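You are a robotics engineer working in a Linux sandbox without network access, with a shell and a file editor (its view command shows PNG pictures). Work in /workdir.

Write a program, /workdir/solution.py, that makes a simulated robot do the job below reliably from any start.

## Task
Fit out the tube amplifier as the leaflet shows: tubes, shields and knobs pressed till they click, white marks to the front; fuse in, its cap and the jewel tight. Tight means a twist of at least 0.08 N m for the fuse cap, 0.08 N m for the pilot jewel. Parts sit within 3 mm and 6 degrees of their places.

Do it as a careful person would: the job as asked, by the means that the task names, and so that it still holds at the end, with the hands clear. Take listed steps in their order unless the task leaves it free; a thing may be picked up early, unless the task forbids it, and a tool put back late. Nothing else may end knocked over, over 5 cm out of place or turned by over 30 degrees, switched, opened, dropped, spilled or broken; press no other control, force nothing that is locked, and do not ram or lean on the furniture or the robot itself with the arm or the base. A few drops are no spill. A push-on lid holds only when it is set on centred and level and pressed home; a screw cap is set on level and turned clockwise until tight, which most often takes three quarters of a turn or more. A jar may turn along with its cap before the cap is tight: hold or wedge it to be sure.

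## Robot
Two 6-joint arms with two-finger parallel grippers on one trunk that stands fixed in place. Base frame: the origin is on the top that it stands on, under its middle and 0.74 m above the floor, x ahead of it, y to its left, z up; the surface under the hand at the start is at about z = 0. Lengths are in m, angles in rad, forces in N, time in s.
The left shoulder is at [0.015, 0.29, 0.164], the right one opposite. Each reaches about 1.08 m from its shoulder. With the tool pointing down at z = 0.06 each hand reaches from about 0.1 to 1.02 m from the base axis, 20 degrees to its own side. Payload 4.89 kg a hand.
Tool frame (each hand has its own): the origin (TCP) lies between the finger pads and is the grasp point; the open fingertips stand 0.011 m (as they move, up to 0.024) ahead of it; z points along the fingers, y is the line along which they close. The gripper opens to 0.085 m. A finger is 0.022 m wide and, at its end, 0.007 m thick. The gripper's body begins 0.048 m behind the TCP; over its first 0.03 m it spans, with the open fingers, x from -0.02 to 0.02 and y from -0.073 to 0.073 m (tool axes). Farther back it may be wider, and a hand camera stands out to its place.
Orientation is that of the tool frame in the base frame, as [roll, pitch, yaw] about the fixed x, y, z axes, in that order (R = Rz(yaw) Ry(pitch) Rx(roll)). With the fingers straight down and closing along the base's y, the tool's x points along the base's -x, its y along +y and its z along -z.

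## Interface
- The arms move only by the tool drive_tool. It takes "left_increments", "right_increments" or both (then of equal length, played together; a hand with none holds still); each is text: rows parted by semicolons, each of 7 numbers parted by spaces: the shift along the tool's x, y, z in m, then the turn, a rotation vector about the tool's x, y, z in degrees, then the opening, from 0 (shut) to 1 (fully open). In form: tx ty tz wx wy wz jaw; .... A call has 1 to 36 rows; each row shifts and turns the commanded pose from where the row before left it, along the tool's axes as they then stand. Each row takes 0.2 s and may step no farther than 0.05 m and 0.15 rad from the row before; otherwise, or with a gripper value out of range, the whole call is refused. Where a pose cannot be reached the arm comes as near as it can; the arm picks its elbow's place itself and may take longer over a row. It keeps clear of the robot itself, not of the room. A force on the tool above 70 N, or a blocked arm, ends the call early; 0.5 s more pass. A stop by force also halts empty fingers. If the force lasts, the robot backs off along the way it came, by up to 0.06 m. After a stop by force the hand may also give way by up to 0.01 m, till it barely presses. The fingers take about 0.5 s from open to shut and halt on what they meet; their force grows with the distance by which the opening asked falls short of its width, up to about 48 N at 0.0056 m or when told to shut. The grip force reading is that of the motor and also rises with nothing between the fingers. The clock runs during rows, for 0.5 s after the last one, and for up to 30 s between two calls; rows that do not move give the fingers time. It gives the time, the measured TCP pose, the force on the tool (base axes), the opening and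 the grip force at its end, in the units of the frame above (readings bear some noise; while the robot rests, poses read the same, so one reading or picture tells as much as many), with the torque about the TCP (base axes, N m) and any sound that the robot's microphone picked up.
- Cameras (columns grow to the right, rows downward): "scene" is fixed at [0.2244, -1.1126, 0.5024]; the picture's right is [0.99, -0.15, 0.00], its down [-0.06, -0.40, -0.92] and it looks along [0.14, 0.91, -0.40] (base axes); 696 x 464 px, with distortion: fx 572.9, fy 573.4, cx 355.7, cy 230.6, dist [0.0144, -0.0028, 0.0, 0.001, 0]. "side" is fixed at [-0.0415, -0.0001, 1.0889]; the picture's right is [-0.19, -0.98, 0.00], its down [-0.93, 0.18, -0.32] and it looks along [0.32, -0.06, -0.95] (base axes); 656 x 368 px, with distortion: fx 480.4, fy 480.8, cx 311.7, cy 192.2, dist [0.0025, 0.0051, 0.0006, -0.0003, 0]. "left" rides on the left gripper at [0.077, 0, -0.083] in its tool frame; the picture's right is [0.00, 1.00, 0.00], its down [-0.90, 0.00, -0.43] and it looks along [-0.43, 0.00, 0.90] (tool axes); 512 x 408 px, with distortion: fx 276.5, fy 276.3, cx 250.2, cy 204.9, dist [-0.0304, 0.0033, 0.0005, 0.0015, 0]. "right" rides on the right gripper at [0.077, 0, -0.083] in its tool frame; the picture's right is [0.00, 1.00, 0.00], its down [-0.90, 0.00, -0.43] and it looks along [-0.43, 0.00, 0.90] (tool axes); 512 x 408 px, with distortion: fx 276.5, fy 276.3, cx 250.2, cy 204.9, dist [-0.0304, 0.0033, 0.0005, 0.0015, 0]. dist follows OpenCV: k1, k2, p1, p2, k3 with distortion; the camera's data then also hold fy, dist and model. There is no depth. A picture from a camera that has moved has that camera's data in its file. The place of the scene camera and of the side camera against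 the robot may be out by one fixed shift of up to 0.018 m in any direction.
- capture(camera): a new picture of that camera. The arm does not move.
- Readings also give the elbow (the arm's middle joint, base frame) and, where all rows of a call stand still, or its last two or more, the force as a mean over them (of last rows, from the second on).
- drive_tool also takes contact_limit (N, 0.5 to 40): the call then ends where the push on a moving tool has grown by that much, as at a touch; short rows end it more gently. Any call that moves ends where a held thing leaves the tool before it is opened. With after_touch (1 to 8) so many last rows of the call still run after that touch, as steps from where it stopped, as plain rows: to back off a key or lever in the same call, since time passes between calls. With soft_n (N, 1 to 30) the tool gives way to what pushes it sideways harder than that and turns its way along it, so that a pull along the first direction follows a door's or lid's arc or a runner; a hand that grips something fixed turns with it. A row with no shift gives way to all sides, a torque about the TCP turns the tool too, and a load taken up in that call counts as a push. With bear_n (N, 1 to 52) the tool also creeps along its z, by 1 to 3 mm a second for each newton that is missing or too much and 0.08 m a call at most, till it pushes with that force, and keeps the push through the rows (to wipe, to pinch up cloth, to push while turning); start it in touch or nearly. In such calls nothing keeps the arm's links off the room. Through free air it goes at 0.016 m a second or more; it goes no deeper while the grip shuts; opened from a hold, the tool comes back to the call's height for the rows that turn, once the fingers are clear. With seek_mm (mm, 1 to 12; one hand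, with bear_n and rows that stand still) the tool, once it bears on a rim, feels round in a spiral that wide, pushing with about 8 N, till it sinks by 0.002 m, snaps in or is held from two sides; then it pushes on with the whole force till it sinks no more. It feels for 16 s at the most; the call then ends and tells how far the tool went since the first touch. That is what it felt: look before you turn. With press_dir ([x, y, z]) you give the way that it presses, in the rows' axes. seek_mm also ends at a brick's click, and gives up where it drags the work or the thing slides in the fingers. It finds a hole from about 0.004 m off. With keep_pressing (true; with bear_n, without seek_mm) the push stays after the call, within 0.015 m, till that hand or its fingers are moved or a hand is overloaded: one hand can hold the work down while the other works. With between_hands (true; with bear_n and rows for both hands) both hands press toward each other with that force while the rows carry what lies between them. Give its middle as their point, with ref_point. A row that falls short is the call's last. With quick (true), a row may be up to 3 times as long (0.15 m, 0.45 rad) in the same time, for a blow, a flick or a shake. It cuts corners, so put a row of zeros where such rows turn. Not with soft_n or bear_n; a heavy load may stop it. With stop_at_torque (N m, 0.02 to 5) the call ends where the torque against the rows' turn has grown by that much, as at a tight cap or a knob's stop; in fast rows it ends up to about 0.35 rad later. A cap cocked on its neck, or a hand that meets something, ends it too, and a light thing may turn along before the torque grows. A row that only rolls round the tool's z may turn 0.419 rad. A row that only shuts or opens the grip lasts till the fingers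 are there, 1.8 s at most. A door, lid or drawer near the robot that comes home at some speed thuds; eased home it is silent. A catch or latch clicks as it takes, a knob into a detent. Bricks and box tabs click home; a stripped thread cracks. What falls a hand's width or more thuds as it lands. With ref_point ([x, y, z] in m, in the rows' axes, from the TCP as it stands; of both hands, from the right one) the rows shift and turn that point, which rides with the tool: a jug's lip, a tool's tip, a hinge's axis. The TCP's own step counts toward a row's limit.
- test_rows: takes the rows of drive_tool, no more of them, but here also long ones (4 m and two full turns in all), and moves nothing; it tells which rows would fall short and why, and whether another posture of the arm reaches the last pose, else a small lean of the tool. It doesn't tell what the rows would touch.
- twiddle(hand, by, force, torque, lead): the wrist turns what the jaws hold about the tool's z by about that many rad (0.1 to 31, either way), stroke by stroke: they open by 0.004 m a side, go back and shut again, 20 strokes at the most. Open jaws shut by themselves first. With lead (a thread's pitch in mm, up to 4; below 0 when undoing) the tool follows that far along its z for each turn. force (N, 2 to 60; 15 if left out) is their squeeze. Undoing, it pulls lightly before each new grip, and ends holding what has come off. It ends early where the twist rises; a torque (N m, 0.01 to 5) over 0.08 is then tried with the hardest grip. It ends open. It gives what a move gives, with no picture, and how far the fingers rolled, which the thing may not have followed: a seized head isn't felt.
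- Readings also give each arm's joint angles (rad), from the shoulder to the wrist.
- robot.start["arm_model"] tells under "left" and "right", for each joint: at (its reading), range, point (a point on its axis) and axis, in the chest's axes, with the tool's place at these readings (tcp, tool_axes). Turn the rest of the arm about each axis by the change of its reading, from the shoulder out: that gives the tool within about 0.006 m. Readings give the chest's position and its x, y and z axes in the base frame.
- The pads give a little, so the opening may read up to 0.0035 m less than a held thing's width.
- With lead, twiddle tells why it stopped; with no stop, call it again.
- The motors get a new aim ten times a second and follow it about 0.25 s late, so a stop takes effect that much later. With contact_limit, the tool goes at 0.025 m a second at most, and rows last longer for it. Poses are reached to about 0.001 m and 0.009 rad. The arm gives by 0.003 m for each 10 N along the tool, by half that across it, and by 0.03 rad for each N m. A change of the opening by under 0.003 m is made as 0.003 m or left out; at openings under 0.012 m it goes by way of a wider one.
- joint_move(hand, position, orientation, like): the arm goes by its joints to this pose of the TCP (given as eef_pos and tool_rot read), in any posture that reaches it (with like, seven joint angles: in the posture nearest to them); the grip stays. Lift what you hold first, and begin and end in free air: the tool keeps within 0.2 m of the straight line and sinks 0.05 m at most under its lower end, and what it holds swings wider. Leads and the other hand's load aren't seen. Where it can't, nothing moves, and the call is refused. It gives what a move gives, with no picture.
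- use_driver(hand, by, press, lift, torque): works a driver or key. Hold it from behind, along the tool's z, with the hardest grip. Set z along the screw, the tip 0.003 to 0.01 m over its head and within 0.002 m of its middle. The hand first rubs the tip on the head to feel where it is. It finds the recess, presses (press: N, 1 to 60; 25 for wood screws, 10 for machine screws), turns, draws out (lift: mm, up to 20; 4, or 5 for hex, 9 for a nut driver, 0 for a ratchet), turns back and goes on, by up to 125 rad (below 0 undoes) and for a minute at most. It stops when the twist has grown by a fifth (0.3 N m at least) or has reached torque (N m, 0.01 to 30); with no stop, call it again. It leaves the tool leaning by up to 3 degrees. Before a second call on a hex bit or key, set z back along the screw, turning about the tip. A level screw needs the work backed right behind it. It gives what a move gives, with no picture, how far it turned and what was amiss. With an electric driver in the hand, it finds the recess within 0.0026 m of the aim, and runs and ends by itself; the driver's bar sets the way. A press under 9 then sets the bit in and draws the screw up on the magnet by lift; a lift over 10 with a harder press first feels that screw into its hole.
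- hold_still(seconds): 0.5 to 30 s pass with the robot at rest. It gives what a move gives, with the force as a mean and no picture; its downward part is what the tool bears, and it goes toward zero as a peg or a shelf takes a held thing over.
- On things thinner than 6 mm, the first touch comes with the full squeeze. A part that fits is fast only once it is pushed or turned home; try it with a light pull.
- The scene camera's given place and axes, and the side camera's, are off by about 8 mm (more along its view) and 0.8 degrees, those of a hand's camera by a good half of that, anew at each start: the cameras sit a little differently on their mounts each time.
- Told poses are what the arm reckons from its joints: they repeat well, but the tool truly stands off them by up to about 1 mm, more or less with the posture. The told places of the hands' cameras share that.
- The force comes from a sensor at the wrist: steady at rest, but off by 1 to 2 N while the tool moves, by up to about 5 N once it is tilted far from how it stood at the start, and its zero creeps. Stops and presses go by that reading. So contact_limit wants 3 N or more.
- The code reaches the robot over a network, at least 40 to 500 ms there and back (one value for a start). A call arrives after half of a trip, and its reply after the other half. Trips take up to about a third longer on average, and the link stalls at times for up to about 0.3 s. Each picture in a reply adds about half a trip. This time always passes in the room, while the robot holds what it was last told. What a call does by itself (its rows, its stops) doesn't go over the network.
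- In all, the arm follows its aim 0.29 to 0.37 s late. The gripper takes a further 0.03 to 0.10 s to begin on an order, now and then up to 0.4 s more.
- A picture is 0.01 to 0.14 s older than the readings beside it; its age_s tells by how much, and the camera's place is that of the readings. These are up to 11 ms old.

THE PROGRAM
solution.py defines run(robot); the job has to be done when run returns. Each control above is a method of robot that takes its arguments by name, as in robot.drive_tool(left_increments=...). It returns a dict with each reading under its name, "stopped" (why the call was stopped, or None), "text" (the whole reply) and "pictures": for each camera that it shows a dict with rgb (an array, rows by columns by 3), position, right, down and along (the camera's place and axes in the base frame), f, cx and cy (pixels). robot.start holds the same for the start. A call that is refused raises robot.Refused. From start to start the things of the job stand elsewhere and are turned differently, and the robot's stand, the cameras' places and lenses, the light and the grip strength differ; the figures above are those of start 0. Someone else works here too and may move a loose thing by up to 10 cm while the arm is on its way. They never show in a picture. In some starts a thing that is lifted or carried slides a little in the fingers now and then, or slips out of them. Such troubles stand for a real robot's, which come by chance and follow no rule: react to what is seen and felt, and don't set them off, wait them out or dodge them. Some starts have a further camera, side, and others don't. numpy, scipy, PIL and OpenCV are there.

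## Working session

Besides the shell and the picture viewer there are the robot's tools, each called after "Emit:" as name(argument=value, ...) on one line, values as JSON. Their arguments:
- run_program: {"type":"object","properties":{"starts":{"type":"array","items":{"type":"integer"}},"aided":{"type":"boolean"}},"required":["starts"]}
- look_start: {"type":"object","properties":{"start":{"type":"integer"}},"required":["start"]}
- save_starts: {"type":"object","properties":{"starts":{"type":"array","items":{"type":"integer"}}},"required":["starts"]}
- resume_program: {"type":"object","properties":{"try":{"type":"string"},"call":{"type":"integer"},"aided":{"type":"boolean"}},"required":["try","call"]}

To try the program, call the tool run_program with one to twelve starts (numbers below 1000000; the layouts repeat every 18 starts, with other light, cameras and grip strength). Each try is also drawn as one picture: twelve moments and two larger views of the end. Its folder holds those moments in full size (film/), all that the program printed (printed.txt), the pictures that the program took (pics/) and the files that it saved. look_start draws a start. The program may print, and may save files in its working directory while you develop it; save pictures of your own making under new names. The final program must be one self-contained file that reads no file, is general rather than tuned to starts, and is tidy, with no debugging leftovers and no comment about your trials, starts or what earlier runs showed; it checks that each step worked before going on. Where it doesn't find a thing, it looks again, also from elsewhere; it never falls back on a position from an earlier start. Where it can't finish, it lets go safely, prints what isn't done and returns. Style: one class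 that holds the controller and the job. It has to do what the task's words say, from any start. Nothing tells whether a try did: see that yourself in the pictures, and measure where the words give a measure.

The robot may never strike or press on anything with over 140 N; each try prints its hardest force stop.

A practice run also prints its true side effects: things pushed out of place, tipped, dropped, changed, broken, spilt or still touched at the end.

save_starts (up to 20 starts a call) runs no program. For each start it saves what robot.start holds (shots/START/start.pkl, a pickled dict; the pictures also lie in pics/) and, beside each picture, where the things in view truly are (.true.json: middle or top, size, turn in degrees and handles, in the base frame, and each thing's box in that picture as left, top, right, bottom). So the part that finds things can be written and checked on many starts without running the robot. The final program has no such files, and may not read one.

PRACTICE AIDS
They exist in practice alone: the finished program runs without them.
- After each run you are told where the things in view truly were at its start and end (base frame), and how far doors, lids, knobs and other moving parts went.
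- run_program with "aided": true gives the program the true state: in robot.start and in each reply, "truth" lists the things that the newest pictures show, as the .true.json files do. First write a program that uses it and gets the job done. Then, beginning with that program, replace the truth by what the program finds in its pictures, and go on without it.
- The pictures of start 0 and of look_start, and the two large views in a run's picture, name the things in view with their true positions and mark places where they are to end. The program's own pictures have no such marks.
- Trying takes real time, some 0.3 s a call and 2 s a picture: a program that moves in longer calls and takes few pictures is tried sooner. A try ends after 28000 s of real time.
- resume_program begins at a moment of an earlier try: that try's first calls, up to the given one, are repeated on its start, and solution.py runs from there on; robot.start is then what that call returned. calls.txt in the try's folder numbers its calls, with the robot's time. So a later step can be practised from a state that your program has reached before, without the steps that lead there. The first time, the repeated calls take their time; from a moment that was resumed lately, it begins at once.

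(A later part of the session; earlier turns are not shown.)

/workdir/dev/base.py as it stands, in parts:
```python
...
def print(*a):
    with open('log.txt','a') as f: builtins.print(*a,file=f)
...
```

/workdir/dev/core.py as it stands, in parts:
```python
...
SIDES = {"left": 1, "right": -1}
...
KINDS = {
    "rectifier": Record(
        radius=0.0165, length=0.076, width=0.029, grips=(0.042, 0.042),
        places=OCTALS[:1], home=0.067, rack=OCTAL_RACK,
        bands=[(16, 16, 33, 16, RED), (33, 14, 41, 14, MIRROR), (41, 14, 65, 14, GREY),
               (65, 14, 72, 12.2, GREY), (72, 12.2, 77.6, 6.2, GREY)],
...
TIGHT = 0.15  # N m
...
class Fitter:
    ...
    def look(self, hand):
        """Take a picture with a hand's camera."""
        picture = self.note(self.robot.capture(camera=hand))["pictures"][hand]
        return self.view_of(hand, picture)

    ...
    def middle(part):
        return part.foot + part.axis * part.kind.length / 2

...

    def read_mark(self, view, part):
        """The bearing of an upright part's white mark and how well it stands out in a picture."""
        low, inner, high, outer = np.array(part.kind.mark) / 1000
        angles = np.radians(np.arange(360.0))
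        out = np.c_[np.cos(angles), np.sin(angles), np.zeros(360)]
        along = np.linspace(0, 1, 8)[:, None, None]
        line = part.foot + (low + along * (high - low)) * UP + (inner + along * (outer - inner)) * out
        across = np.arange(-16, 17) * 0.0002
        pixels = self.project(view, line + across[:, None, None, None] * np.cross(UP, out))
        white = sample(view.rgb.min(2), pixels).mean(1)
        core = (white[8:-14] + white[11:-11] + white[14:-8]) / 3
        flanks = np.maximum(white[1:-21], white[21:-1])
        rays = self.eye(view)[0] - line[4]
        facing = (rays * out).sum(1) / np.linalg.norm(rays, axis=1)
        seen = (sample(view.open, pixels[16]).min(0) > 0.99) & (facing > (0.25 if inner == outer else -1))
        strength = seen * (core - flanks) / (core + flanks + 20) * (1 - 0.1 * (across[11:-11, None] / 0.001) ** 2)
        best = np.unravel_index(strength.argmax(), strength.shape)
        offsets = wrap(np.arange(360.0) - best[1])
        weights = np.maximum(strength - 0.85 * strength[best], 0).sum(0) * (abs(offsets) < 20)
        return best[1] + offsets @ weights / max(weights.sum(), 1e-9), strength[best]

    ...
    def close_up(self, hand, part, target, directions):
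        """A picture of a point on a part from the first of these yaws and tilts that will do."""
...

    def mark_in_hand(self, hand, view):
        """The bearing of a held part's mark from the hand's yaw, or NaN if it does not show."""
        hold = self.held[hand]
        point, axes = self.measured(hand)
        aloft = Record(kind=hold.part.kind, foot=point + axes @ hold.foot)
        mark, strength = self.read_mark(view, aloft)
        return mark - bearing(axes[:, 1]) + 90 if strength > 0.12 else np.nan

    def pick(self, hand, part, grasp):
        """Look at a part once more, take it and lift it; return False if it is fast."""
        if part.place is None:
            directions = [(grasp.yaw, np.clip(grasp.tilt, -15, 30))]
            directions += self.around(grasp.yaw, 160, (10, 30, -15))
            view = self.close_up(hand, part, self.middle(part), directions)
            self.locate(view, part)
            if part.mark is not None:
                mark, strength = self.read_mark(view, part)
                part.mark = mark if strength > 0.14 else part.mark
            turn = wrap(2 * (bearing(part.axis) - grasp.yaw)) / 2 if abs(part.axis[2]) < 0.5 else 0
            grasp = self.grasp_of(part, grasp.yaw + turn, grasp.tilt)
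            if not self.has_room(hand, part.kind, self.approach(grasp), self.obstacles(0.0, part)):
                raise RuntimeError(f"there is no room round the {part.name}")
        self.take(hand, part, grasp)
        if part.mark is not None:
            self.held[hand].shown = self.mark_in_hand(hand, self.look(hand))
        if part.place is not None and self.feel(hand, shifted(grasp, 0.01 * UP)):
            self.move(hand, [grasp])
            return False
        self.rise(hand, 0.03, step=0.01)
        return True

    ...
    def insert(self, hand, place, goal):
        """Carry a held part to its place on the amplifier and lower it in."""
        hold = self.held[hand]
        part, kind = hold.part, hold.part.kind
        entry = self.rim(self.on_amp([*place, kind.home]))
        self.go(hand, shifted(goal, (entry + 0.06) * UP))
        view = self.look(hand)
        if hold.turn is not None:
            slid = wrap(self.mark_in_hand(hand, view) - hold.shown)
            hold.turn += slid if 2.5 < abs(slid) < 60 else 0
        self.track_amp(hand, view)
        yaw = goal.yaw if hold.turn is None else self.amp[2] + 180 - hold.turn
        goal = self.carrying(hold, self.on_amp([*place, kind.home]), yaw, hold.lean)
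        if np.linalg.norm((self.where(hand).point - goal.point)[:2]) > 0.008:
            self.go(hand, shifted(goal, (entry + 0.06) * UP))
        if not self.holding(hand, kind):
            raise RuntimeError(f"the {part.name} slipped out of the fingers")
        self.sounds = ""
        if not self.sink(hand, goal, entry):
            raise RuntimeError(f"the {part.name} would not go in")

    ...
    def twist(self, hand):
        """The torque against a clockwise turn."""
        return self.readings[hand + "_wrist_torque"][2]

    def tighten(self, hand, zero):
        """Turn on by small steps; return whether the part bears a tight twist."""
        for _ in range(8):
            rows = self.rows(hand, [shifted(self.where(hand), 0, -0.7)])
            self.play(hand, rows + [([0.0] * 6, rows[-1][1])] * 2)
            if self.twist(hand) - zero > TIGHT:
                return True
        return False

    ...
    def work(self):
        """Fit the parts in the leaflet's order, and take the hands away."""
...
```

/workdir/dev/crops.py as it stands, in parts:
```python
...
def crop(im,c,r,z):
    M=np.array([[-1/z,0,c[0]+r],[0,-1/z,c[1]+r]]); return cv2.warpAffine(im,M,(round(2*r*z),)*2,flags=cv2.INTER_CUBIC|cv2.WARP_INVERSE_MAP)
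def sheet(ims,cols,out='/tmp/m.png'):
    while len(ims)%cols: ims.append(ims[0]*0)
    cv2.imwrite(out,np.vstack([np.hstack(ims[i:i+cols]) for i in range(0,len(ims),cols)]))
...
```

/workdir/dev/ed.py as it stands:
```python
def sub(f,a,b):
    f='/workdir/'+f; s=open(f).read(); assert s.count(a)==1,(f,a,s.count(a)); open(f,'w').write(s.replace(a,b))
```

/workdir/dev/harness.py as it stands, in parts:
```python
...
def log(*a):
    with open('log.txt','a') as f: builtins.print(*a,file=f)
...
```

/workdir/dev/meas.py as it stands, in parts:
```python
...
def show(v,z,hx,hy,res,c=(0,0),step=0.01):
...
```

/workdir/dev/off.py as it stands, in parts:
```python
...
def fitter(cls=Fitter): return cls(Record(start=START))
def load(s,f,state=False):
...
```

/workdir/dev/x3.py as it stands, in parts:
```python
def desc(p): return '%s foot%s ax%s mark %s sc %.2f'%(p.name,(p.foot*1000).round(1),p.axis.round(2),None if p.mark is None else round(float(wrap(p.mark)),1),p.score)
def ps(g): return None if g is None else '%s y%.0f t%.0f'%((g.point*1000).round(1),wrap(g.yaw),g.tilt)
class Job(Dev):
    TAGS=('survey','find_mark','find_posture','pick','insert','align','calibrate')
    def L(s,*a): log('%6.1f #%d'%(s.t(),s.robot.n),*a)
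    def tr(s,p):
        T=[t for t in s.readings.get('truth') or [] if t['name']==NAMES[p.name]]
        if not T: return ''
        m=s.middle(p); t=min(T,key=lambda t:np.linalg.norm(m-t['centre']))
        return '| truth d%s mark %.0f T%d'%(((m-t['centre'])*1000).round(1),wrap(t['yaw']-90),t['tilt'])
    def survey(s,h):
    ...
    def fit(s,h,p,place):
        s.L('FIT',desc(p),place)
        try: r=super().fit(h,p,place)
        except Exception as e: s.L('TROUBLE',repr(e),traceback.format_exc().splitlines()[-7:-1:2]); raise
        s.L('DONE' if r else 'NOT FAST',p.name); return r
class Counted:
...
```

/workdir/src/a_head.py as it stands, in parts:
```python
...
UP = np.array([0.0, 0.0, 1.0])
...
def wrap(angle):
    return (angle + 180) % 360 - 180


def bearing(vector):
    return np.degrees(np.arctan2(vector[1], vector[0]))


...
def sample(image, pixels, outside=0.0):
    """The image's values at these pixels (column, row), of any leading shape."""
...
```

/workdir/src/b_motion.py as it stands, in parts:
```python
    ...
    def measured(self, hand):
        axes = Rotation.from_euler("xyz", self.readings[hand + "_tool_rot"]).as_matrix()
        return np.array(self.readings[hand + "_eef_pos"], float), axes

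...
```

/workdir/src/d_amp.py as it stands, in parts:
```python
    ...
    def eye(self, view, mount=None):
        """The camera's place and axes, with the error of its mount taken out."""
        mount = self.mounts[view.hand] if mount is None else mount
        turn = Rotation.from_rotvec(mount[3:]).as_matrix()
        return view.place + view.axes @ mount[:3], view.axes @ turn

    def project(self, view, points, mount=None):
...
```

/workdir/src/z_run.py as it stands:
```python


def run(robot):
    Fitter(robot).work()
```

```bash
cd /workdir; head -75 runs/024_start7/log.txt | cut -c1-170; ls runs/024_start7 | head -80 | tr '\n' ' '; head -20 runs/024_start7/calls.txt | cut -c1-150; cat dev/off.py dev/sv.py dev/crops.py
```

```text
  41.1 #26 survey left amp [ 3.116e-01  3.000e-04 -6.000e-02]
       fuse foot[196.8 236.7  12. ] ax[0. 0. 1.] mark None sc 0.99
       power tube foot[392.5 305.8  14.5] ax[0. 0. 1.] mark None sc 0.94
       preamp tube foot[392.4 235.5  12. ] ax[0. 0. 1.] mark None sc 0.88
       power tube foot[326.6 306.2  14.5] ax[0. 0. 1.] mark None sc 0.87
       preamp tube foot[326.8 235.3  12. ] ax[0. 0. 1.] mark None sc 0.83
       preamp tube foot[261.6 236.2  12. ] ax[0. 0. 1.] mark None sc 0.82
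       rectifier foot[261.9 306.6  14.5] ax[0. 0. 1.] mark None sc 0.78
  41.1 #26 FIT rectifier foot[261.9 306.6  14.5] ax[0. 0. 1.] mark None sc 0.78 (0.056, 0.056)
  46.1 #29    mark v9 exam 156.5/0.02 | truth d[1.1 1.6 0.5] mark -130 T0
  52.2 #32    mark v10 exam -126.9/0.12 | truth d[1.3 1.6 0.5] mark -130 T0
  52.2 #32  examined rectifier foot[261.9 306.6  14.5] ax[0. 0. 1.] mark -126.9 sc 0.78 | truth d[1.9 1.6 0.5] mark -130 T0
  52.2 #34  plan rectifier (0.056, 0.056) [261.9 306.6  80.3] y38 t0 home cpu 0.2 calls 2
  58.0 #37    mark v11 pick -129.6/0.17 | truth d[1.4 2.  0.5] mark -130 T0
  68.7 #44    mark v12 pick -132.8/0.22 
  70.8 #45  picked True open 0.0288 foot [-1.  -0.  66.2]
  70.8 #46  insert [366.7  56.5 133.2] y-12 t0
  76.2 #49    mark v13 insert 173.4/0.23 
  80.6 #51    feel True [-0.6 -0.8 16.1] F [-0.2 -0.3 -0.5]
  83.6 #52     {'bear_n': 8, 'seek_mm': 4} [366.9  55.7 134.1] y-9.1 F [ 0.5 -0.3  1.2] Tz -0.01  or is held from two sides; the commanded pose is now the measured one CL
  90.5 #58    mark v14 align -178.7/0.21 | truth d[ 1.2  1.  -0. ] mark -178 T0
  90.5 #58 DONE rectifier
  90.5 #58 FIT power tube foot[326.6 306.2  14.5] ax[0. 0. 1.] mark None sc 0.87 (0.056, 0.0)
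  94.7 #61    mark v15 exam -155.9/0.18 | truth d[1.6 1.7 0.5] mark -155 T0
  94.7 #61  examined power tube foot[326.6 306.2  14.5] ax[0. 0. 1.] mark -155.9 sc 0.87 | truth d[1.6 1.2 0.5] mark -155 T0
  94.7 #63  plan power tube (0.056, 0.0) [326.6 306.2  96.2] y-21 t0 home cpu 0.3 calls 2
  98.4 #66    mark v16 pick 148.1/0.02 | truth d[1.1 1.4 0.5] mark -155 T0
 109.0 #73    mark v17 pick -165.2/0.13 
 111.1 #74  picked True open 0.0295 foot [ 0.4  0.  81.1]
 111.1 #75  insert [367.3   0.9 148.1] y-45 t-0
 116.2 #78    mark v18 insert 169.9/0.23 
 121.3 #80    feel True [-0.  -0.7  4.9] F [-0.3 -0.8  1.2]
 132.5 #89    amp moved [ 0.1 -0.8] -0.14 extra views 1
 132.5 #89    mark v19 align 176.8/0.22 | truth d[ 1.2  0.2 -1. ] mark -179 T0
 145.4 #97     {'stop_at_torque': 0.3} [3.668e+02 1.000e-01 1.487e+02] y1.5 F [ 0.1 -0.6  0.1] Tz -0.01  
 156.0 #106    amp moved [-0.2  0.1] -0.01 extra views 1
 156.0 #106    mark v21 align 179.4/0.22 | truth d[ 1.1  0.2 -1. ] mark -176 T0
 163.5 #111    feel True [-0.3  0.2  4.1] F [ 0.1 -0.2  0.8]
 165.5 #112     {'bear_n': 15} [ 3.679e+02 -3.000e-01  1.841e+02] y-0.1 F [-0.5  0.1 15.4] Tz 0.0  
 167.6 #113     {'bear_n': 25} [3.670e+02 1.000e-01 1.834e+02] y-0.1 F [-2.9  1.3 25.2] Tz -0.02  CLICK
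 176.6 #121    amp moved [ 0.2 -0.3] -0.04 extra views 1
 176.6 #121    mark v23 align 179.4/0.21 | truth d[ 1.3 -0.1  0. ] mark -176 T0
 176.6 #121 DONE power tube
 176.6 #121 FIT power tube foot[392.5 305.8  14.5] ax[0. 0. 1.] mark None sc 0.94 (0.056, -0.056)
 181.5 #124    mark v25 exam -174.1/0.02 | truth d[1.3 1.9 0.5] mark 120 T0
 186.1 #127    mark v26 exam -88.6/0.02 | truth d[1.4 0.2 0.5] mark 120 T0
 192.9 #130    mark v27 exam 118.8/0.14 | truth d[1.9 2.2 0.5] mark 120 T0
 192.9 #130  examined power tube foot[392.5 305.8  14.5] ax[0. 0. 1.] mark 118.8 sc 0.94 | truth d[2.5 0.8 0.5] mark 120 T0
 192.9 #132  plan power tube (0.056, -0.056) [392.5 305.8  96.2] y-61 t0 home cpu 0.2 calls 2
 196.6 #135    mark v28 pick 121.1/0.20 | truth d[1.9 2.  0.5] mark 120 T0
 207.2 #142    mark v29 pick 115.5/0.23 
 209.3 #143  picked True open 0.0299 foot [-1.   0.  84.3]
 209.3 #144  insert [366.6 -56.1 151.3] y-3 t0
 214.9 #147    mark v30 insert 176.2/0.24 
 219.9 #149    feel True [-1.  -0.5  4.3] F [-0.4 -0.7  0.9]
 226.8 #155    mark v31 align 176.8/0.20 | truth d[ 1.4  0.2 -1. ] mark 179 T0
 239.6 #163     {'stop_at_torque': 0.3} [367.5 -55.7 149.2] y1.5 F [ 0.3 -0.2  0.1] Tz 0.0  
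 246.5 #169    mark v32 align -179.7/0.19 | truth d[ 1.5  0.1 -1. ] mark -177 T0
 253.4 #174    feel True [-0.2  0.2  4.3] F [ 0.6 -0.1  0.4]
 255.4 #175     {'bear_n': 15} [367.8 -56.4 184.1] y0.0 F [ 0.2  0.8 15.3] Tz -0.01  
 257.5 #176     {'bear_n': 25} [367.5 -56.1 183.3] y-0.0 F [-4.1  4.  25. ] Tz -0.02  CLICK
 262.9 #181    mark v33 align -178.6/0.19 | truth d[1.2 0.3 0. ] mark -177 T0
 262.9 #181 DONE power tube
 262.9 #181 FIT preamp tube foot[261.6 236.2  12. ] ax[0. 0. 1.] mark None sc 0.82 (-0.002, 0.056)
 262.9 #181  examined preamp tube foot[261.6 236.2  12. ] ax[0. 0. 1.] mark None sc 0.82 | truth d[1.6 1.2 0. ] mark -180 T0
 262.9 #183  plan preamp tube (-0.002, 0.056) [261.6 236.2  62.3] y-0 t0 home cpu 0.2 calls 2
 280.5 #193  picked True open 0.0209 foot [-0.7  0.  50.9]
 280.5 #194  insert [308.9  56.3 118.9] y-0 t0
 289.6 #199    feel True [-0.3 -0.1  5. ] F [ 0.4 -0.4  0.9]
 298.5 #206    feel True [ 0.8 -0.6  4.8] F [-0.1 -0.1  1. ]
 300.6 #207     {'bear_n': 15} [310.5  55.6 148.9] y-0.0 F [-3.1  2.6 15.9] Tz 0.0  CLICK
 301.8 #208 DONE preamp tube
 301.8 #208 FIT preamp tube foot[326.8 235.3  12. ] ax[0. 0. 1.] mark None sc 0.83 (-0.002, 0.0)
 301.8 #208  examined preamp tube foot[326.8 235.3  12. ] ax[0. 0. 1.] mark None sc 0.83 | truth d[1.8 0.3 0. ] mark -180 T0
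 301.8 #210  plan preamp tube (-0.002, 0.0) [326.8 235.3  62.3] y-15 t0 home cpu 0.2 calls 2
calls.txt film film.png log.txt pics printed.txt solution.py v001_v.pkl v001_v.png v006_survey.pkl v006_survey.png v007_survey.pkl v007_survey.png v008_survey.pkl v008_survey.png v009_exam.pkl v009_exam.png v010_exam.pkl v010_exam.png v011_pick.pkl v011_pick.png v012_pick.pkl v012_pick.png v013_insert.pkl v013_insert.png v014_align.pkl v014_align.png v015_exam.pkl v015_exam.png v016_pick.pkl v016_pick.png v017_pick.pkl v017_pick.png v018_insert.pkl v018_insert.png v019_align.pkl v019_align.png v020_align.pkl v020_align.png v021_align.pkl v021_align.png v022_align.pkl v022_align.png v023_align.pkl v023_align.png v024_align.pkl v024_align.png v025_exam.pkl v025_exam.png v026_exam.pkl v026_exam.png v027_exam.pkl v027_exam.png v028_pick.pkl v028_pick.png v029_pick.pkl v029_pick.png v030_insert.pkl v030_insert.png v031_align.pkl v031_align.png v032_align.pkl v032_align.png v033_align.pkl v033_align.png v034_pick.pkl v034_pick.png v035_insert.pkl v035_insert.png v036_pick.pkl v036_pick.png v037_insert.pkl v037_insert.png v038_pick.pkl v038_pick.png v039_insert.pkl v039_insert.png v044_survey.pkl v044_survey.png v045_survey.pkl 1 0.2 s test_rows
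2 3.8 s drive_tool
3 4.1 s test_rows
4 7.8 s drive_tool
5 8.0 s capture
6 8.8 s test_rows
7 12.6 s drive_tool
8 12.9 s capture
9 13.3 s test_rows
10 16.8 s drive_tool
11 17.0 s capture
12 17.5 s test_rows
13 20.9 s drive_tool
14 21.2 s capture
15 21.6 s test_rows
16 25.1 s drive_tool
17 25.3 s capture
18 26.0 s test_rows
19 29.8 s drive_tool
20 30.1 s capture
"""offline access to saved views"""
import sys,glob,pickle,numpy as np,cv2,os
sys.path.insert(0,'/workdir/dev')
from core import *
import core
START=pickle.load(open('/workdir/shots/0/start.pkl','rb'))
NAMES={'rectifier':'rectifier tube','power tube':'power tube','preamp tube':'preamp tube','shield':'tube shield','fuse':'glass fuse','fuse cap':'fuse cap','jewel':'pilot jewel','knob':'amplifier knob'}
def fitter(cls=Fitter): return cls(Record(start=START))
def load(s,f,state=False):
    d=pickle.load(open(f[:-4]+'.pkl','rb')); pic=dict(d['pic']); pic['rgb']=cv2.imread(f[:-4]+'.png')[...,::-1]
    s.readings.update(d['read'])
    if state:
        s.mounts=d['mounts']; s.amp=d['amp']; s.parts=[Record(kind=KINDS[p['name']],**p) for p in d['parts']]
    h=d['hold']; s.held={k:None for k in SIDES}
    if h: s.held[d['hand']]=Record(part=Record(name=h['name'],kind=KINDS[h['name']]),foot=h['foot'],axis=h['axis'])
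    v=s.view_of(d['hand'],pic); v.truth=d['read'].get('truth'); v.raw=pic['rgb']; v.d=d; v.file=f
    return v
"""sv.py run cols scale n n n: views with shade maps beside them"""
from crops import *
run=sys.argv[1]; cols=int(sys.argv[2]); sc=float(sys.argv[3]); s=fitter(); ims=[]; shade=os.environ.get('SH')
for f in sorted(glob.glob('/workdir/runs/%s/v*survey.png'%run))[:8]: s.shades(load(s,f,True))
for n in sys.argv[4:]:
    f=glob.glob('/workdir/runs/%s/v%03d_*.png'%(run,int(n)))[0]; v=load(s,f,True); im=v.raw[...,::-1].copy()
    for p in s.parts:
        px=s.project(v,s.body(p))
        if np.abs(px).max()<900: cv2.polylines(im,[cv2.convexHull(px.astype(np.int32))],True,(0,255,255),1)
    L=[im]
    if shade: s.shades(v); L.append(np.uint8(127+127*np.clip(np.dstack([v.shades[DARK],v.shades[BENCH],v.shades[RED]]),-1,1)))
    for im in L:
        im=cv2.resize(im[::-1,::-1],None,fx=sc,fy=sc); cv2.putText(im,os.path.basename(f)[:-4],(3,12),0,.45,(255,255,0)); ims.append(im)
sheet(ims,cols)
from off import *
def near_truth(s,v,name):
    ts=[t for t in v.truth if t['name']==NAMES[name]]
    if not ts: return None
    return min(ts,key=lambda t:np.linalg.norm(s.project(v,np.array(t['centre']))-v.middle))
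TAGS={k.replace(' ',''):k for k in NAMES}
def tagname(f):
    t=os.path.basename(f)[5:-4]; return TAGS[t.rstrip('L')]
def crop(im,c,r,z):
    M=np.array([[-1/z,0,c[0]+r],[0,-1/z,c[1]+r]]); return cv2.warpAffine(im,M,(round(2*r*z),)*2,flags=cv2.INTER_CUBIC|cv2.WARP_INVERSE_MAP)
def sheet(ims,cols,out='/tmp/m.png'):
    while len(ims)%cols: ims.append(ims[0]*0)
    cv2.imwrite(out,np.vstack([np.hstack(ims[i:i+cols]) for i in range(0,len(ims),cols)]))
if __name__=='__main__':
    r=int(sys.argv[1]); z=float(sys.argv[2]); cols=int(sys.argv[3]); ims=[]; s=fitter()
    for f in filter(os.path.exists,sys.argv[4:]):
        v=load(s,f,True); t=near_truth(s,v,tagname(f)); c=v.middle if t is None else s.project(v,np.array(t['centre']))
        im=crop((255*(v.raw[...,::-1]/255)**0.7).astype(np.uint8),c,r,z); d=s.eye(v)[0]-(t['centre'] if t else 0)
        cv2.putText(im,'%s %s y%d T%d'%(f.split('start')[1][:2],os.path.basename(f)[1:4],wrap(t['yaw']-bearing(d)),t['tilt']) if t else '-',(2,11),0,0.4,(0,255,255)); ims.append(im)
    sheet(ims,cols)
```

```bash
cd /workdir/dev; rm -f /tmp/m.png; cat > cr2.py <<'E'
"""cr2.py r zoom cols run:n ... : crops round the picture's middle"""
from crops import *
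r=int(sys.argv[1]); z=float(sys.argv[2]); cols=int(sys.argv[3]); ims=[]; s=fitter()
for a in sys.argv[4:]:
    run,n=a.split(':'); f=glob.glob('/workdir/runs/%s/v%03d_*.png'%(run,int(n)))[0]
    v=load(s,f,True); im=crop((255*(v.raw[...,::-1]/255)**0.7).astype(np.uint8),v.middle,r,z); cv2.putText(im,a+os.path.basename(f)[4:-4],(2,11),0,0.4,(0,255,255)); ims.append(im)
sheet(ims,cols)
E
python cr2.py 55 3.5 4 024_start7:14 024_start7:19 024_start7:31 024_start7:33 024_start7:11 024_start7:16 024_start7:28 024_start7:15
```

```text
(no output)
```

View /tmp/m.png

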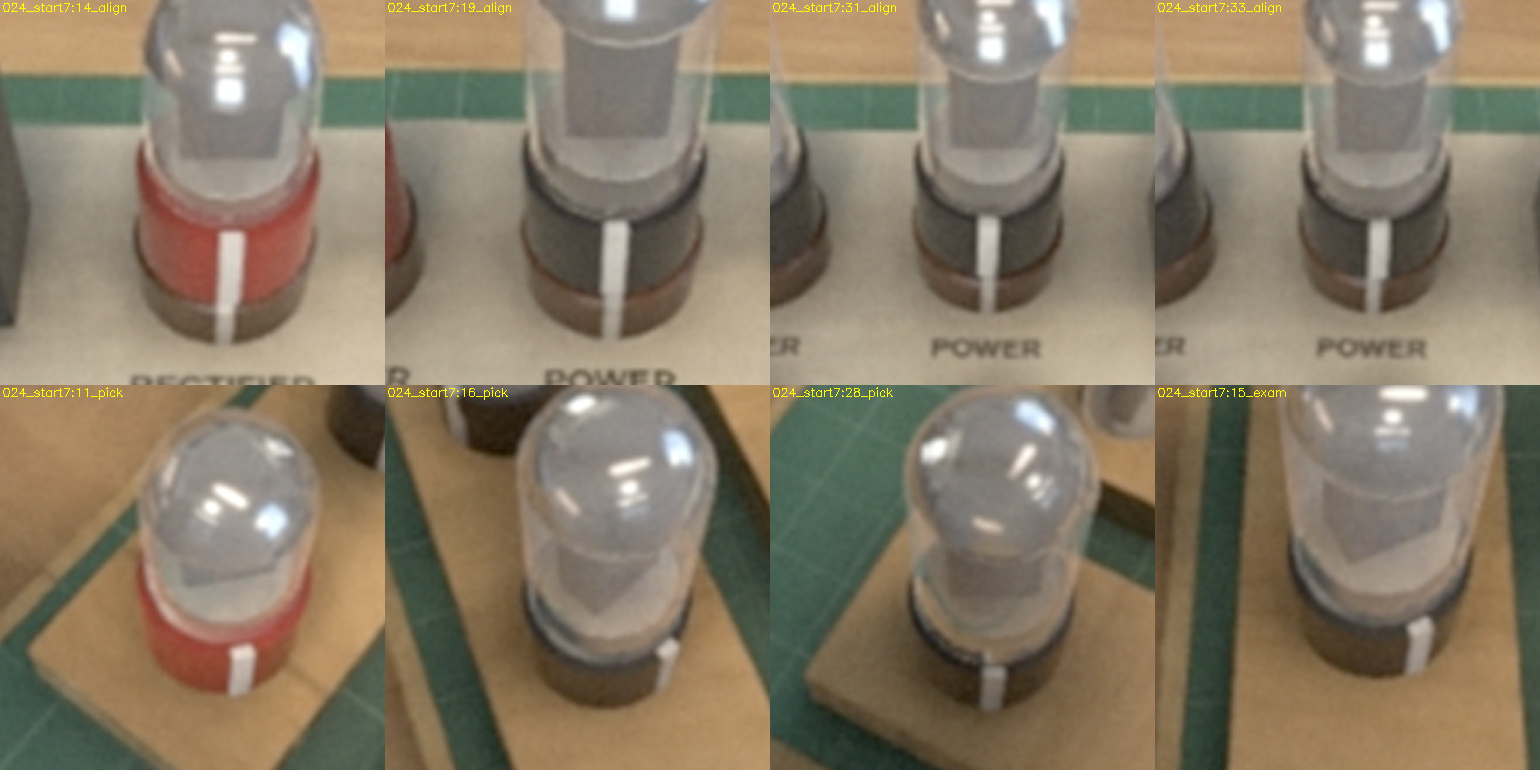

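```bash
cd /workdir/dev; ls ../runs/022_start36 | grep png | tr '\n' ' '; cat > t7.py <<'E'
from crops import *
class F(Fitter):
    def centred(self, view, part):
        """An upright tube's foot, moved sideways to midway between its base's outlines."""
        across = np.cross(UP, self.eye(view)[0] - part.foot)
        across /= np.linalg.norm(across)
        radii = np.arange(0.0125, 0.0205, 0.0001)
        heights = np.linspace(H0, H1, 6)[:, None, None] * UP
        edges=[]
        for side in (1, -1):
            points = part.foot + heights + side * radii[:, None] * across
            colours = sample(view.rgb, self.project(view, points)).mean(0)
            steps = (colours[10:] - colours[:-10]).min(1) if MIN else (colours[10:] - colours[:-10])[:,1]
            w=np.maximum(steps-0.7*steps.max(),0)
            edges.append(radii[5:-5]@w/max(w.sum(),1e-9))
        self.edges=np.array(edges)*1000
        return part.foot + across * (edges[0] - edges[1]) / 2
H0,H1,MIN=float(sys.argv[1]),float(sys.argv[2]),int(sys.argv[3])
s=fitter(F); E=[]
files=sorted(glob.glob('/workdir/runs/02[34]_*/v*_align.png')+glob.glob('/workdir/runs/02[34]_*/v*_exam.png')+glob.glob('/workdir/runs/02[34]_*/v*_pick.png')+glob.glob('/workdir/runs/022_*/v*rectifier*.png')+glob.glob('/workdir/runs/022_*/v*powertube*.png'))
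for f in files:
    v=load(s,f,True)
    if v.hand!='left' or s.held['left']: continue
    ps=[p for p in s.parts if p.kind.mark and p.kind.rack]
    if not ps: continue
    p=min(ps,key=lambda p:np.linalg.norm(s.project(v,p.foot+.025*UP)-v.middle))
    if np.linalg.norm(s.project(v,p.foot+.025*UP)-v.middle)>45 or np.linalg.norm(s.eye(v)[0]-p.foot)>.29: continue
    t=min([t for t in v.truth if 'tube' in t['name']],key=lambda t:np.linalg.norm(np.array(t['centre'])-s.middle(p)))
    tm=t['yaw']-90
    if abs(wrap(bearing(s.eye(v)[0]-p.foot)-tm))>60: continue
    m0,s0=s.read_mark(v,p); p.foot=s.centred(v,p); m1,s1=s.read_mark(v,p)
    if s1>.1: E.append((wrap(m0-tm),wrap(m1-tm),p.place is not None))
    if len(sys.argv)>4: print(f[14:],'off %4.0f'%wrap(tm-bearing(s.eye(v)[0]-p.foot)),'err %5.1f/%.2f -> %5.1f/%.2f'%(wrap(m0-tm),s0,wrap(m1-tm),s1),s.edges.round(2))
E=np.array(E)
for k in (0,1): e=E[E[:,2]==k]; print('seated',k,len(e),'mean',e[:,:2].mean(0).round(2),'rms',np.sqrt((e[:,:2]**2).mean(0)).round(2),'max',abs(e[:,:2]).max(0).round(1))
E
python t7.py .027 .032 0 v
```

```text
film.png v001_find.png v002_cal.png v003_cal.png v004_cal.png v005_cal.png v006_survey.png v007_survey.png v008_survey.png v009_shield.png v010_shield.png v011_shieldL.png v012_shieldL.png v013_shieldL.png v014_fusecap.png v015_jewel.png v016_knob.png v017_knob.png v018_knob.png v019_knob.png Traceback (most recent call last):
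  File "/workdir/dev/t7.py", line 32, in <module>
    if s1>.1: E.append((wrap(m0-tm),wrap(m1-tm),p.place is not None))
                                                ^^^^^^^
AttributeError: 'types.SimpleNamespace' object has no attribute 'place'
```

```bash
cd /workdir/dev; sed -i 's/p.place is not None/p.foot[2]>.05/' t7.py; python t7.py .027 .032 0 v
```

```text
022_start37/v010_rectifier.png off    2 err   5.0/0.23 ->   0.3/0.23 [18.12 15.41]
022_start37/v011_powertube.png off    1 err  -3.3/0.21 ->   1.4/0.22 [15.37 18.07]
022_start37/v012_powertube.png off    2 err   3.3/0.23 ->   0.5/0.23 [17.56 16.02]
022_start42/v010_rectifier.png off    1 err  -7.3/0.23 ->  -0.1/0.23 [14.73 18.86]
022_start42/v011_powertube.png off    1 err   2.2/0.20 ->  -0.5/0.21 [17.85 16.26]
022_start42/v012_powertube.png off    0 err  -5.3/0.25 ->   0.1/0.25 [15.4  18.68]
022_start44/v010_rectifier.png off    2 err  -1.4/0.21 ->   0.4/0.21 [15.88 16.98]
022_start44/v011_powertube.png off    1 err  -4.2/0.18 ->   0.4/0.19 [15.67 18.38]
022_start44/v012_powertube.png off    2 err  -3.4/0.21 ->   1.2/0.20 [15.32 18.02]
022_start45/v010_rectifier.png off    0 err   3.3/0.19 ->  -0.5/0.20 [18.03 15.96]
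022_start45/v011_powertube.png off    0 err   4.3/0.21 ->  -0.3/0.21 [18.11 15.54]
022_start45/v012_powertube.png off    0 err   5.6/0.19 ->   0.6/0.18 [18.62 15.66]
022_start46/v010_rectifier.png off    3 err   2.1/0.17 ->   0.4/0.18 [17.09 16.16]
022_start46/v011_powertube.png off    2 err  -6.4/0.19 ->  -0.2/0.19 [15.44 19.2 ]
022_start46/v012_powertube.png off    3 err   0.5/0.16 ->   1.0/0.16 [16.45 16.84]
022_start48/v010_rectifier.png off   -0 err  -4.5/0.22 ->   0.5/0.22 [15.37 18.39]
022_start48/v011_powertube.png off    0 err   3.2/0.20 ->   0.4/0.19 [18.03 16.27]
022_start48/v012_powertube.png off    0 err  -3.2/0.23 ->   0.6/0.23 [15.99 18.22]
022_start49/v010_rectifier.png off   -1 err   0.6/0.22 ->   0.6/0.22 [16.6  16.52]
022_start49/v011_powertube.png off   -1 err  -4.1/0.19 ->   0.6/0.19 [15.58 18.55]
022_start49/v012_powertube.png off   -1 err  -1.3/0.22 ->   0.6/0.22 [16.08 17.23]
022_start51/v010_rectifier.png off    0 err   0.6/0.21 ->   0.0/0.21 [16.72 16.38]
022_start51/v011_powertube.png off    0 err  -4.7/0.21 ->   0.0/0.22 [15.62 18.42]
022_start51/v012_powertube.png off    0 err  -1.8/0.19 ->   0.5/0.18 [15.93 17.33]
023_start0/v009_exam.png off   53 err -77.1/0.01 -> -67.6/0.01 [14.88 18.49]
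023_start0/v010_exam.png off  -37 err   2.4/0.19 ->  -0.0/0.17 [17.39 16.19]
023_start0/v011_pick.png off   16 err   0.5/0.18 ->  -0.8/0.19 [16.99 16.57]
023_start0/v013_align.png off    6 err  -0.7/0.21 ->   0.9/0.21 [15.79 16.81]
023_start0/v014_align.png off    6 err   0.2/0.21 ->   0.8/0.21 [16.2  16.71]
023_start0/v015_exam.png off   28 err  -4.9/0.20 ->   0.3/0.18 [15.26 18.02]
023_start0/v020_exam.png off  -56 err -120.0/-0.00 -> -120.0/-0.00 [17.4  16.16]
023_start0/v022_exam.png off   34 err   2.5/0.15 ->   1.4/0.15 [17.49 16.99]
023_start0/v026_exam.png off   27 err  -5.9/0.22 ->   0.6/0.19 [15.04 18.39]
023_start0/v027_pick.png off    4 err   5.7/0.16 ->   0.7/0.16 [17.59 14.74]
023_start0/v029_align.png off    3 err   0.3/0.23 ->   0.2/0.23 [16.16 16.28]
023_start0/v030_align.png off    3 err  -0.5/0.22 ->   0.4/0.21 [16.19 16.63]
023_start0/v031_exam.png off  -56 err  45.3/0.01 ->  42.4/0.01 [17.53 15.97]
023_start0/v033_exam.png off   34 err   1.1/0.15 ->   1.2/0.15 [17.08 17.13]
023_start0/v037_exam.png off  -56 err  35.7/0.01 ->  70.1/0.01 [17.47 16.17]
023_start0/v039_exam.png off   34 err   0.8/0.17 ->   1.3/0.17 [17.05 17.25]
023_start0/v043_exam.png off  -56 err  40.8/0.01 ->  38.1/0.01 [17.52 16.08]
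023_start0/v045_exam.png off   34 err   2.2/0.16 ->   1.2/0.17 [17.26 17.01]
023_start0/v051_exam.png off  -56 err  47.4/0.01 ->  47.3/0.01 [17.01 16.65]
023_start0/v053_exam.png off   34 err   4.6/0.15 ->   1.2/0.17 [17.99 16.27]
023_start7/v009_exam.png off   54 err -73.1/0.01 -> -71.1/0.01 [15.9  17.42]
023_start7/v010_exam.png off  -38 err   3.0/0.14 ->   0.1/0.13 [17.39 16.1 ]
023_start7/v011_pick.png off   16 err   0.1/0.18 ->  -0.5/0.18 [16.95 16.61]
023_start7/v013_align.png off    9 err   0.1/0.19 ->   0.2/0.19 [16.42 16.37]
023_start7/v014_align.png off    7 err  -0.3/0.19 ->  -0.3/0.19 [16.3  16.29]
023_start7/v015_align.png off    7 err  -0.8/0.19 ->  -0.4/0.19 [16.18 16.39]
023_start7/v016_align.png off    7 err  -1.0/0.19 ->  -0.2/0.19 [16.2  16.61]
023_start7/v017_align.png off    7 err  -0.8/0.19 ->  -0.1/0.18 [16.03 16.51]
023_start7/v023_exam.png off   28 err  -9.3/0.19 ->  -0.8/0.16 [14.61 19.08]
023_start7/v024_pick.png off   49 err -38.8/0.01 -> 155.0/-0.00 [13.39 19.03]
023_start7/v026_align.png off   11 err   0.4/0.17 ->  -0.7/0.17 [16.56 15.98]
023_start7/v027_align.png off    4 err  -1.6/0.19 ->   0.4/0.19 [15.78 16.92]
023_start7/v028_align.png off    4 err  -0.6/0.19 ->   0.3/0.18 [16.01 16.52]
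023_start7/v029_exam.png off  -57 err  38.9/0.01 ->  69.6/0.01 [16.57 17.38]
023_start7/v031_exam.png off   34 err   2.5/0.14 ->   0.4/0.14 [17.64 16.86]
023_start7/v037_exam.png off  -57 err  48.0/0.02 ->  50.1/0.02 [16.41 17.82]
023_start7/v039_exam.png off   34 err   1.4/0.14 ->   0.6/0.14 [17.29 17.08]
023_start7/v045_exam.png off  -57 err  70.7/0.01 ->  71.6/0.01 [16.6  17.39]
023_start7/v047_exam.png off   34 err   4.0/0.14 ->   1.2/0.15 [17.94 16.61]
023_start7/v053_exam.png off  -57 err  47.0/0.01 ->  48.0/0.01 [16.57 17.15]
023_start7/v055_exam.png off   34 err   2.8/0.12 ->  -0.0/0.13 [18.02 16.66]
023_start7/v061_exam.png off  -58 err  36.8/0.02 ->  39.9/0.03 [16.07 18.08]
023_start7/v063_exam.png off   35 err   3.2/0.13 ->   0.9/0.13 [17.84 16.87]
023_start7/v069_exam.png off  -58 err  58.1/0.02 ->  59.6/0.02 [16.55 17.7 ]
023_start7/v071_exam.png off   35 err   4.5/0.10 ->   1.0/0.12 [18.04 16.44]
024_start0/v009_exam.png off   54 err -65.0/0.00 -> -65.0/0.00 [15.86 17.34]
024_start0/v010_exam.png off  -37 err   4.3/0.15 ->   1.0/0.14 [17.4  15.78]
024_start0/v011_pick.png off    3 err   0.2/0.21 ->   0.4/0.21 [16.52 16.65]
024_start0/v014_align.png off    3 err  -2.5/0.23 ->   0.7/0.23 [15.42 17.16]
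024_start0/v015_align.png off    3 err  -0.2/0.23 ->   0.3/0.22 [16.34 16.63]
024_start0/v016_exam.png off   29 err  -0.5/0.20 ->   0.1/0.20 [16.47 16.67]
024_start0/v017_pick.png off    6 err   2.0/0.22 ->   0.5/0.22 [17.16 16.2 ]
024_start0/v020_align.png off    4 err   0.3/0.24 ->   0.6/0.23 [16.25 16.59]
024_start0/v021_align.png off    4 err  -2.0/0.24 ->   0.7/0.24 [15.76 17.21]
024_start0/v022_exam.png off  -55 err  68.9/0.01 ->  69.4/0.01 [17.07 16.45]
024_start0/v024_exam.png off   35 err  -1.3/0.18 ->  -1.2/0.17 [16.71 16.79]
024_start0/v025_pick.png off    7 err   1.3/0.22 ->   0.8/0.22 [17.   16.62]
024_start0/v028_align.png off    3 err  -1.7/0.22 ->  -0.2/0.23 [15.83 16.87]
024_start7/v009_exam.png off   54 err -72.3/0.02 -> -71.9/0.02 [16.59 16.91]
024_start7/v010_exam.png off  -37 err   0.3/0.12 ->  -0.0/0.11 [16.77 16.63]
024_start7/v011_pick.png off   16 err  -1.3/0.18 ->  -0.6/0.18 [16.5  17.27]
024_start7/v014_align.png off    5 err  -1.6/0.21 ->  -0.1/0.21 [16.05 16.84]
024_start7/v015_exam.png off   29 err  -2.8/0.19 ->  -0.0/0.17 [16.29 17.48]
024_start7/v016_pick.png off   50 err -55.6/0.02 -> -54.8/0.02 [16.19 17.11]
024_start7/v019_align.png off    4 err  -0.7/0.22 ->  -0.5/0.22 [16.08 16.32]
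024_start7/v021_align.png off    7 err  -4.7/0.22 ->  -0.7/0.21 [15.06 17.41]
024_start7/v023_align.png off    7 err  -3.3/0.21 ->  -0.7/0.21 [15.56 17.16]
024_start7/v025_exam.png off  -55 err  62.7/0.03 ->  63.4/0.03 [16.42 16.99]
024_start7/v027_exam.png off   34 err   2.3/0.12 ->  -1.2/0.14 [17.73 16.06]
024_start7/v028_pick.png off    6 err   1.0/0.19 ->   0.1/0.18 [17.58 16.75]
024_start7/v031_align.png off    2 err  -1.7/0.20 ->   0.4/0.20 [15.78 16.81]
024_start7/v032_align.png off    5 err  -2.5/0.18 ->  -0.4/0.19 [15.7 16.9]
024_start7/v033_align.png off    5 err  -2.3/0.19 ->  -0.6/0.19 [15.92 16.98]
seated 0 54 mean [0.12 0.34] rms [3.57 0.72] max [9.3 1.4]
seated 1 24 mean [-1.17  0.04] rms [1.7 0.5] max [4.7 0.9]
```

```bash
cd /workdir/dev; rm -f /tmp/m.png; cat > t8.py <<'E'
from crops import *
sys.argv=['', '.024','.031','0']
exec(open('t7.py').read().split('s=fitter(F)')[0])
s=fitter(F); ims=[]
for f in sorted(glob.glob('/workdir/runs/02[34]_*/v*_insert.png')+glob.glob('/workdir/runs/02[34]_*/v*_pick.png')):
    v=load(s,f,True); h=s.held[v.hand]
    if not h or not h.part.kind.mark: continue
    point,axes=s.measured(v.hand); p=Record(kind=h.part.kind,foot=point+axes@h.foot)
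    t=min([t for t in v.truth if 'tube' in t['name']],key=lambda t:np.linalg.norm(np.array(t['centre'])-p.foot-.04*UP))
    tm=t['yaw']-90; f0=p.foot
    m0,s0=s.read_mark(v,p); p.foot=s.centred(v,p); m1,s1=s.read_mark(v,p)
    print(f[14:],'off %4.0f'%wrap(tm-bearing(s.eye(v)[0]-p.foot)),'err %5.1f/%.2f -> %5.1f/%.2f'%(wrap(m0-tm),s0,wrap(m1-tm),s1),s.edges.round(2),((f0+p.kind.length/2*UP-t['centre'])*1000).round(1),t['tilt'],(s.mounts[v.hand]*1000).round(1))
    im=(255*(v.raw[...,::-1]/255)**0.7).astype(np.uint8); c=s.project(v,f0+.035*UP); ims.append(crop(im,c,60,2.2))
sheet(ims[-12:],6)
E
python t8.py
```

```text
023_start0/v012_insert.png off   17 err  -3.5/0.22 ->   1.1/0.19 [15.3  17.85] [1.1 0.3 0.1] 0 [  5.9   3.7  -3.5  -0.2  -0.2 -16.2]
023_start0/v028_insert.png off    4 err  -2.5/0.24 ->   0.5/0.23 [14.41 16.11] [-2.3 -0.   0.5] 0 [  5.9   3.7  -3.5  -0.2  -0.2 -16.2]
023_start7/v012_insert.png off   15 err  -5.1/0.23 ->   0.6/0.20 [14.99 18.56] [ 1.2 -0.8  1. ] 0 [ 4.5 -1.   2.2  4.7  3.  -8.7]
023_start7/v025_insert.png off   49 err  -7.6/0.18 -> -92.8/0.01 [15.19 18.74] [ 1.4 -0.6 -0.3] 0 [ 4.5 -1.   2.2  4.7  3.  -8.7]
024_start0/v012_pick.png off    3 err   1.3/0.25 ->   1.3/0.26 [16.58 16.4 ] [0.8 0.3 0.5] 0 [  5.8   3.8  -3.5   0.4   0.1 -17.8]
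024_start0/v013_insert.png off    3 err  -1.1/0.25 ->   1.2/0.25 [15.85 17.38] [0.4 0.  0.3] 0 [  5.8   3.8  -3.5   0.4   0.1 -17.8]
024_start0/v018_pick.png off    5 err   1.0/0.25 ->   0.1/0.25 [16.85 16.37] [0.4 1.1 0.5] 0 [  5.8   3.8  -3.5   0.4   0.1 -17.8]
024_start0/v019_insert.png off    5 err  -1.8/0.23 ->   1.3/0.23 [15.91 17.49] [ 0.8 -0.1 -0.1] 0 [  5.8   3.8  -3.5   0.4   0.1 -17.8]
024_start0/v026_pick.png off    6 err  -3.7/0.26 ->   1.0/0.23 [15.37 18.34] [ 0.5 -0.3  0.5] 0 [  5.8   3.8  -3.5   0.4   0.1 -17.8]
024_start0/v027_insert.png off    6 err  -1.8/0.24 ->   0.1/0.23 [16.17 17.06] [-0.1  0.5 -0.1] 0 [  5.8   3.8  -3.5   0.4   0.1 -17.8]
024_start7/v012_pick.png off   14 err  -1.8/0.22 ->   0.2/0.22 [16.21 17.33] [2.  1.6 0.5] 0 [ 4.5 -1.2  2.2  4.3  3.3 -8.9]
024_start7/v013_insert.png off   15 err  -5.6/0.23 ->   0.6/0.19 [15.14 18.7 ] [ 1.9 -0.4  0.7] 0 [ 4.5 -1.2  2.2  4.3  3.3 -8.9]
024_start7/v017_pick.png off   49 err -10.2/0.13 -> -70.5/0.01 [14.5  18.94] [ 1.  -0.   0.5] 0 [ 4.5 -1.2  2.2  4.3  3.3 -8.9]
024_start7/v018_insert.png off   49 err -11.1/0.23 -> -91.0/0.02 [14.4  19.16] [ 0.6 -1.2  0.6] 0 [ 4.5 -1.2  2.2  4.3  3.3 -8.9]
024_start7/v029_pick.png off    5 err  -4.5/0.23 ->   0.4/0.22 [15.19 18.05] [-0.1  1.5 -0.5] 1 [ 4.5 -1.2  2.2  4.3  3.3 -8.9]
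024_start7/v030_insert.png off    4 err  -2.8/0.24 ->  -0.7/0.23 [15.59 16.87] [-1.1  0.5 -0.3] 1 [ 4.5 -1.2  2.2  4.3  3.3 -8.9]
```

View /tmp/m.png

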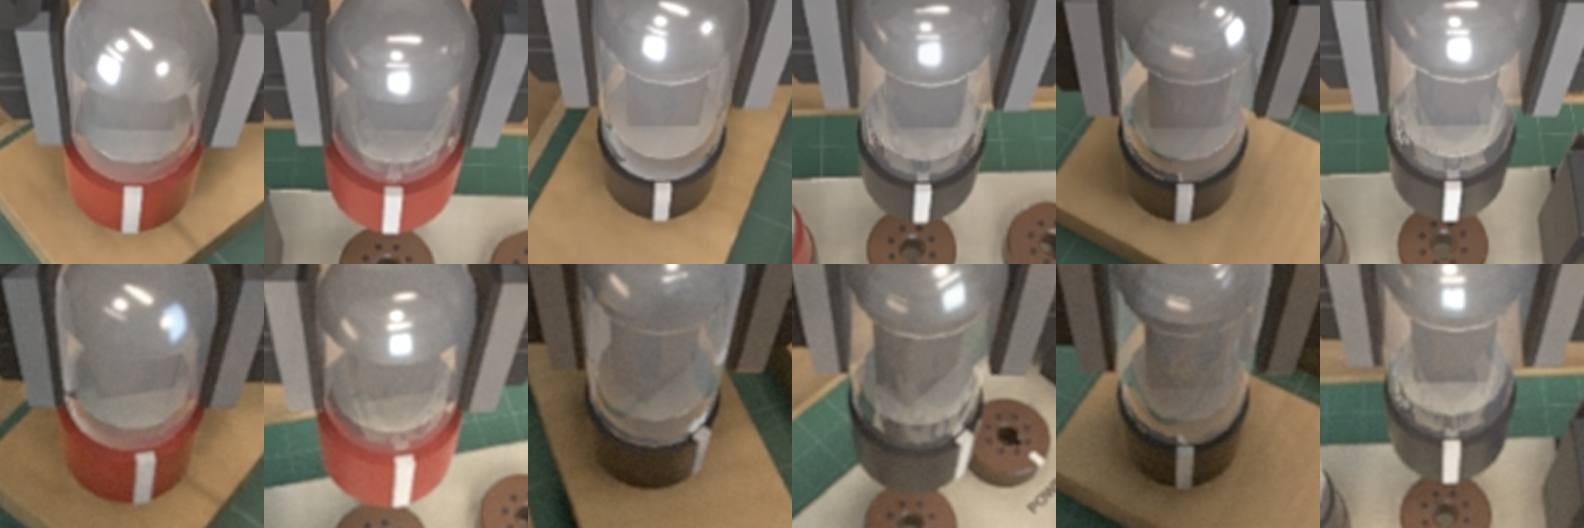

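```bash
cd /workdir/dev; python - <<'E'
from ed import sub
sub('src/e_parts.py','''    def read_mark(self, view, part):
        """The bearing of an upright part's white mark and how well it stands out in a picture."""
        low, inner, high, outer = np.array(part.kind.mark) / 1000
''','''    def centred(self, view, foot):
        """An octal tube's foot, moved sideways to midway between the outlines of its base."""
        across = np.cross(UP, self.eye(view)[0] - foot)
        across /= np.linalg.norm(across)
        radii = np.arange(0.0125, 0.0205, 0.0001)
        heights = np.linspace(0.026, 0.032, 6)[:, None, None] * UP
        edges = []
        for way in (across, -across):
            pixels = self.project(view, foot + heights + radii[:, None] * way)
            green = sample(view.rgb, pixels).mean(0)[:, 1]
            steps = green[10:] - green[:-10]
            weights = np.maximum(steps - 0.7 * steps.max(), 0) + 1e-9
            edges.append(np.average(radii[5:-5], weights=weights))
        return foot + across * (edges[0] - edges[1]) / 2

    def read_mark(self, view, part):
        """The bearing of an upright part's white mark and how well it stands out in a picture."""
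        low, inner, high, outer = np.array(part.kind.mark) / 1000
        foot = self.centred(view, part.foot) if inner == outer else part.foot
''')
sub('src/e_parts.py','line = part.foot + (low','line = foot + (low')
sub('src/h_handle.py','''    def mark_in_hand(self, hand, view):
        """The bearing of a held part's mark from the hand's yaw, or NaN if it does not show."""
        hold = self.held[hand]
        point, axes = self.measured(hand)
        aloft = Record(kind=hold.part.kind, foot=point + axes @ hold.foot)
        mark, strength = self.read_mark(view, aloft)
        return mark - bearing(axes[:, 1]) + 90 if strength > 0.12 else np.nan
''','''    def check_turn(self, hand, view):
        """See where the mark of a held part stands, since the part may turn in the fingers."""
        hold = self.held[hand]
        point, axes = self.measured(hand)
        aloft = Record(kind=hold.part.kind, foot=point + axes @ hold.foot)
        mark, strength = self.read_mark(view, aloft)
        slid = wrap(mark - bearing(axes[:, 1]) + 90 - hold.turn)
        if strength > 0.12 and abs(slid) < 45:
            hold.turn += slid
''')
sub('src/h_handle.py','''        if part.mark is not None:
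            self.held[hand].shown = self.mark_in_hand(hand, self.look(hand))
''','')
sub('src/h_handle.py','''            slid = wrap(self.mark_in_hand(hand, view) - hold.shown)
            hold.turn += slid if 2.5 < abs(slid) < 60 else 0
''','''            self.check_turn(hand, view)
''')
sub('src/h_handle.py','''            view = self.close_up(hand, part, self.middle(part), directions)
''','''            top = self.middle(part) + abs(part.axis[2]) * part.kind.length / 4 * UP
            view = self.close_up(hand, part, top, directions)
''')
sub('src/h_handle.py','if self.twist(hand) - zero > TIGHT:','if abs(self.twist(hand) - zero) > TIGHT:')
E
cat > x4.py <<'E'
# run only some kinds
ONLY=('fuse','fuse cap','jewel','knob')
_fit_all=Job.fit_all
Job.fit_all=lambda s,name: _fit_all(s,name) if name in ONLY else None
E
cat > mk.sh <<'E'
#!/bin/sh
# mk.sh [experiment ...]: build solution.py
cd /workdir
cat src/[a-y]_*.py > dev/core.py
if [ -n "$1" ]; then cat dev/core.py dev/harness.py > solution.py; for x in "$@"; do cat dev/$x.py >> solution.py; done; else cat dev/core.py src/z_run.py > solution.py; fi
python -m py_compile solution.py
E
python - <<'E'
s=open('/workdir/dev/x3.py').read()
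s=s.replace("""        s.L('FIT',desc(p),place)
""","""        s.L('FIT',desc(p),place)
        pickle.dump({k:v for k,v in vars(s).items() if k not in('robot','readings')},open('state%04d.pkl'%s.robot.n,'wb'))
""")
s=s.replace("class Job(Dev):","np.set_printoptions(suppress=True,linewidth=200)\nclass Job(Dev):")
open('/workdir/dev/x3.py','w').write(s)
E
cat > rs.py <<'E'
"""rs.py run call: append the saved state to solution.py, for resume_program"""
import sys,base64,zlib
d=zlib.compress(open('/workdir/runs/%s/state%04d.pkl'%(sys.argv[1],int(sys.argv[2])),'rb').read())
open('/workdir/solution.py','a').write('''
def run(robot):
    import base64,zlib
    r=Counted(robot); r.n=%s
    s=Job.__new__(Job); vars(s).update(pickle.loads(zlib.decompress(base64.b64decode(%r)))); s.robot=r; s.readings=dict(robot.start)
    for p in s.parts: p.kind=KINDS[p.name]
    for h in SIDES: s.readings.update(r.r.hold_still(seconds=0.5)) if h+'_opening' not in s.readings else None
    try: s.work()
    except Exception: log(traceback.format_exc()); raise
    s.L('END cpu',round(time.process_time()))
'''%(sys.argv[2],base64.b64encode(d).decode()))
E
sh mk.sh x3 x4
```

```text
(no output)
```

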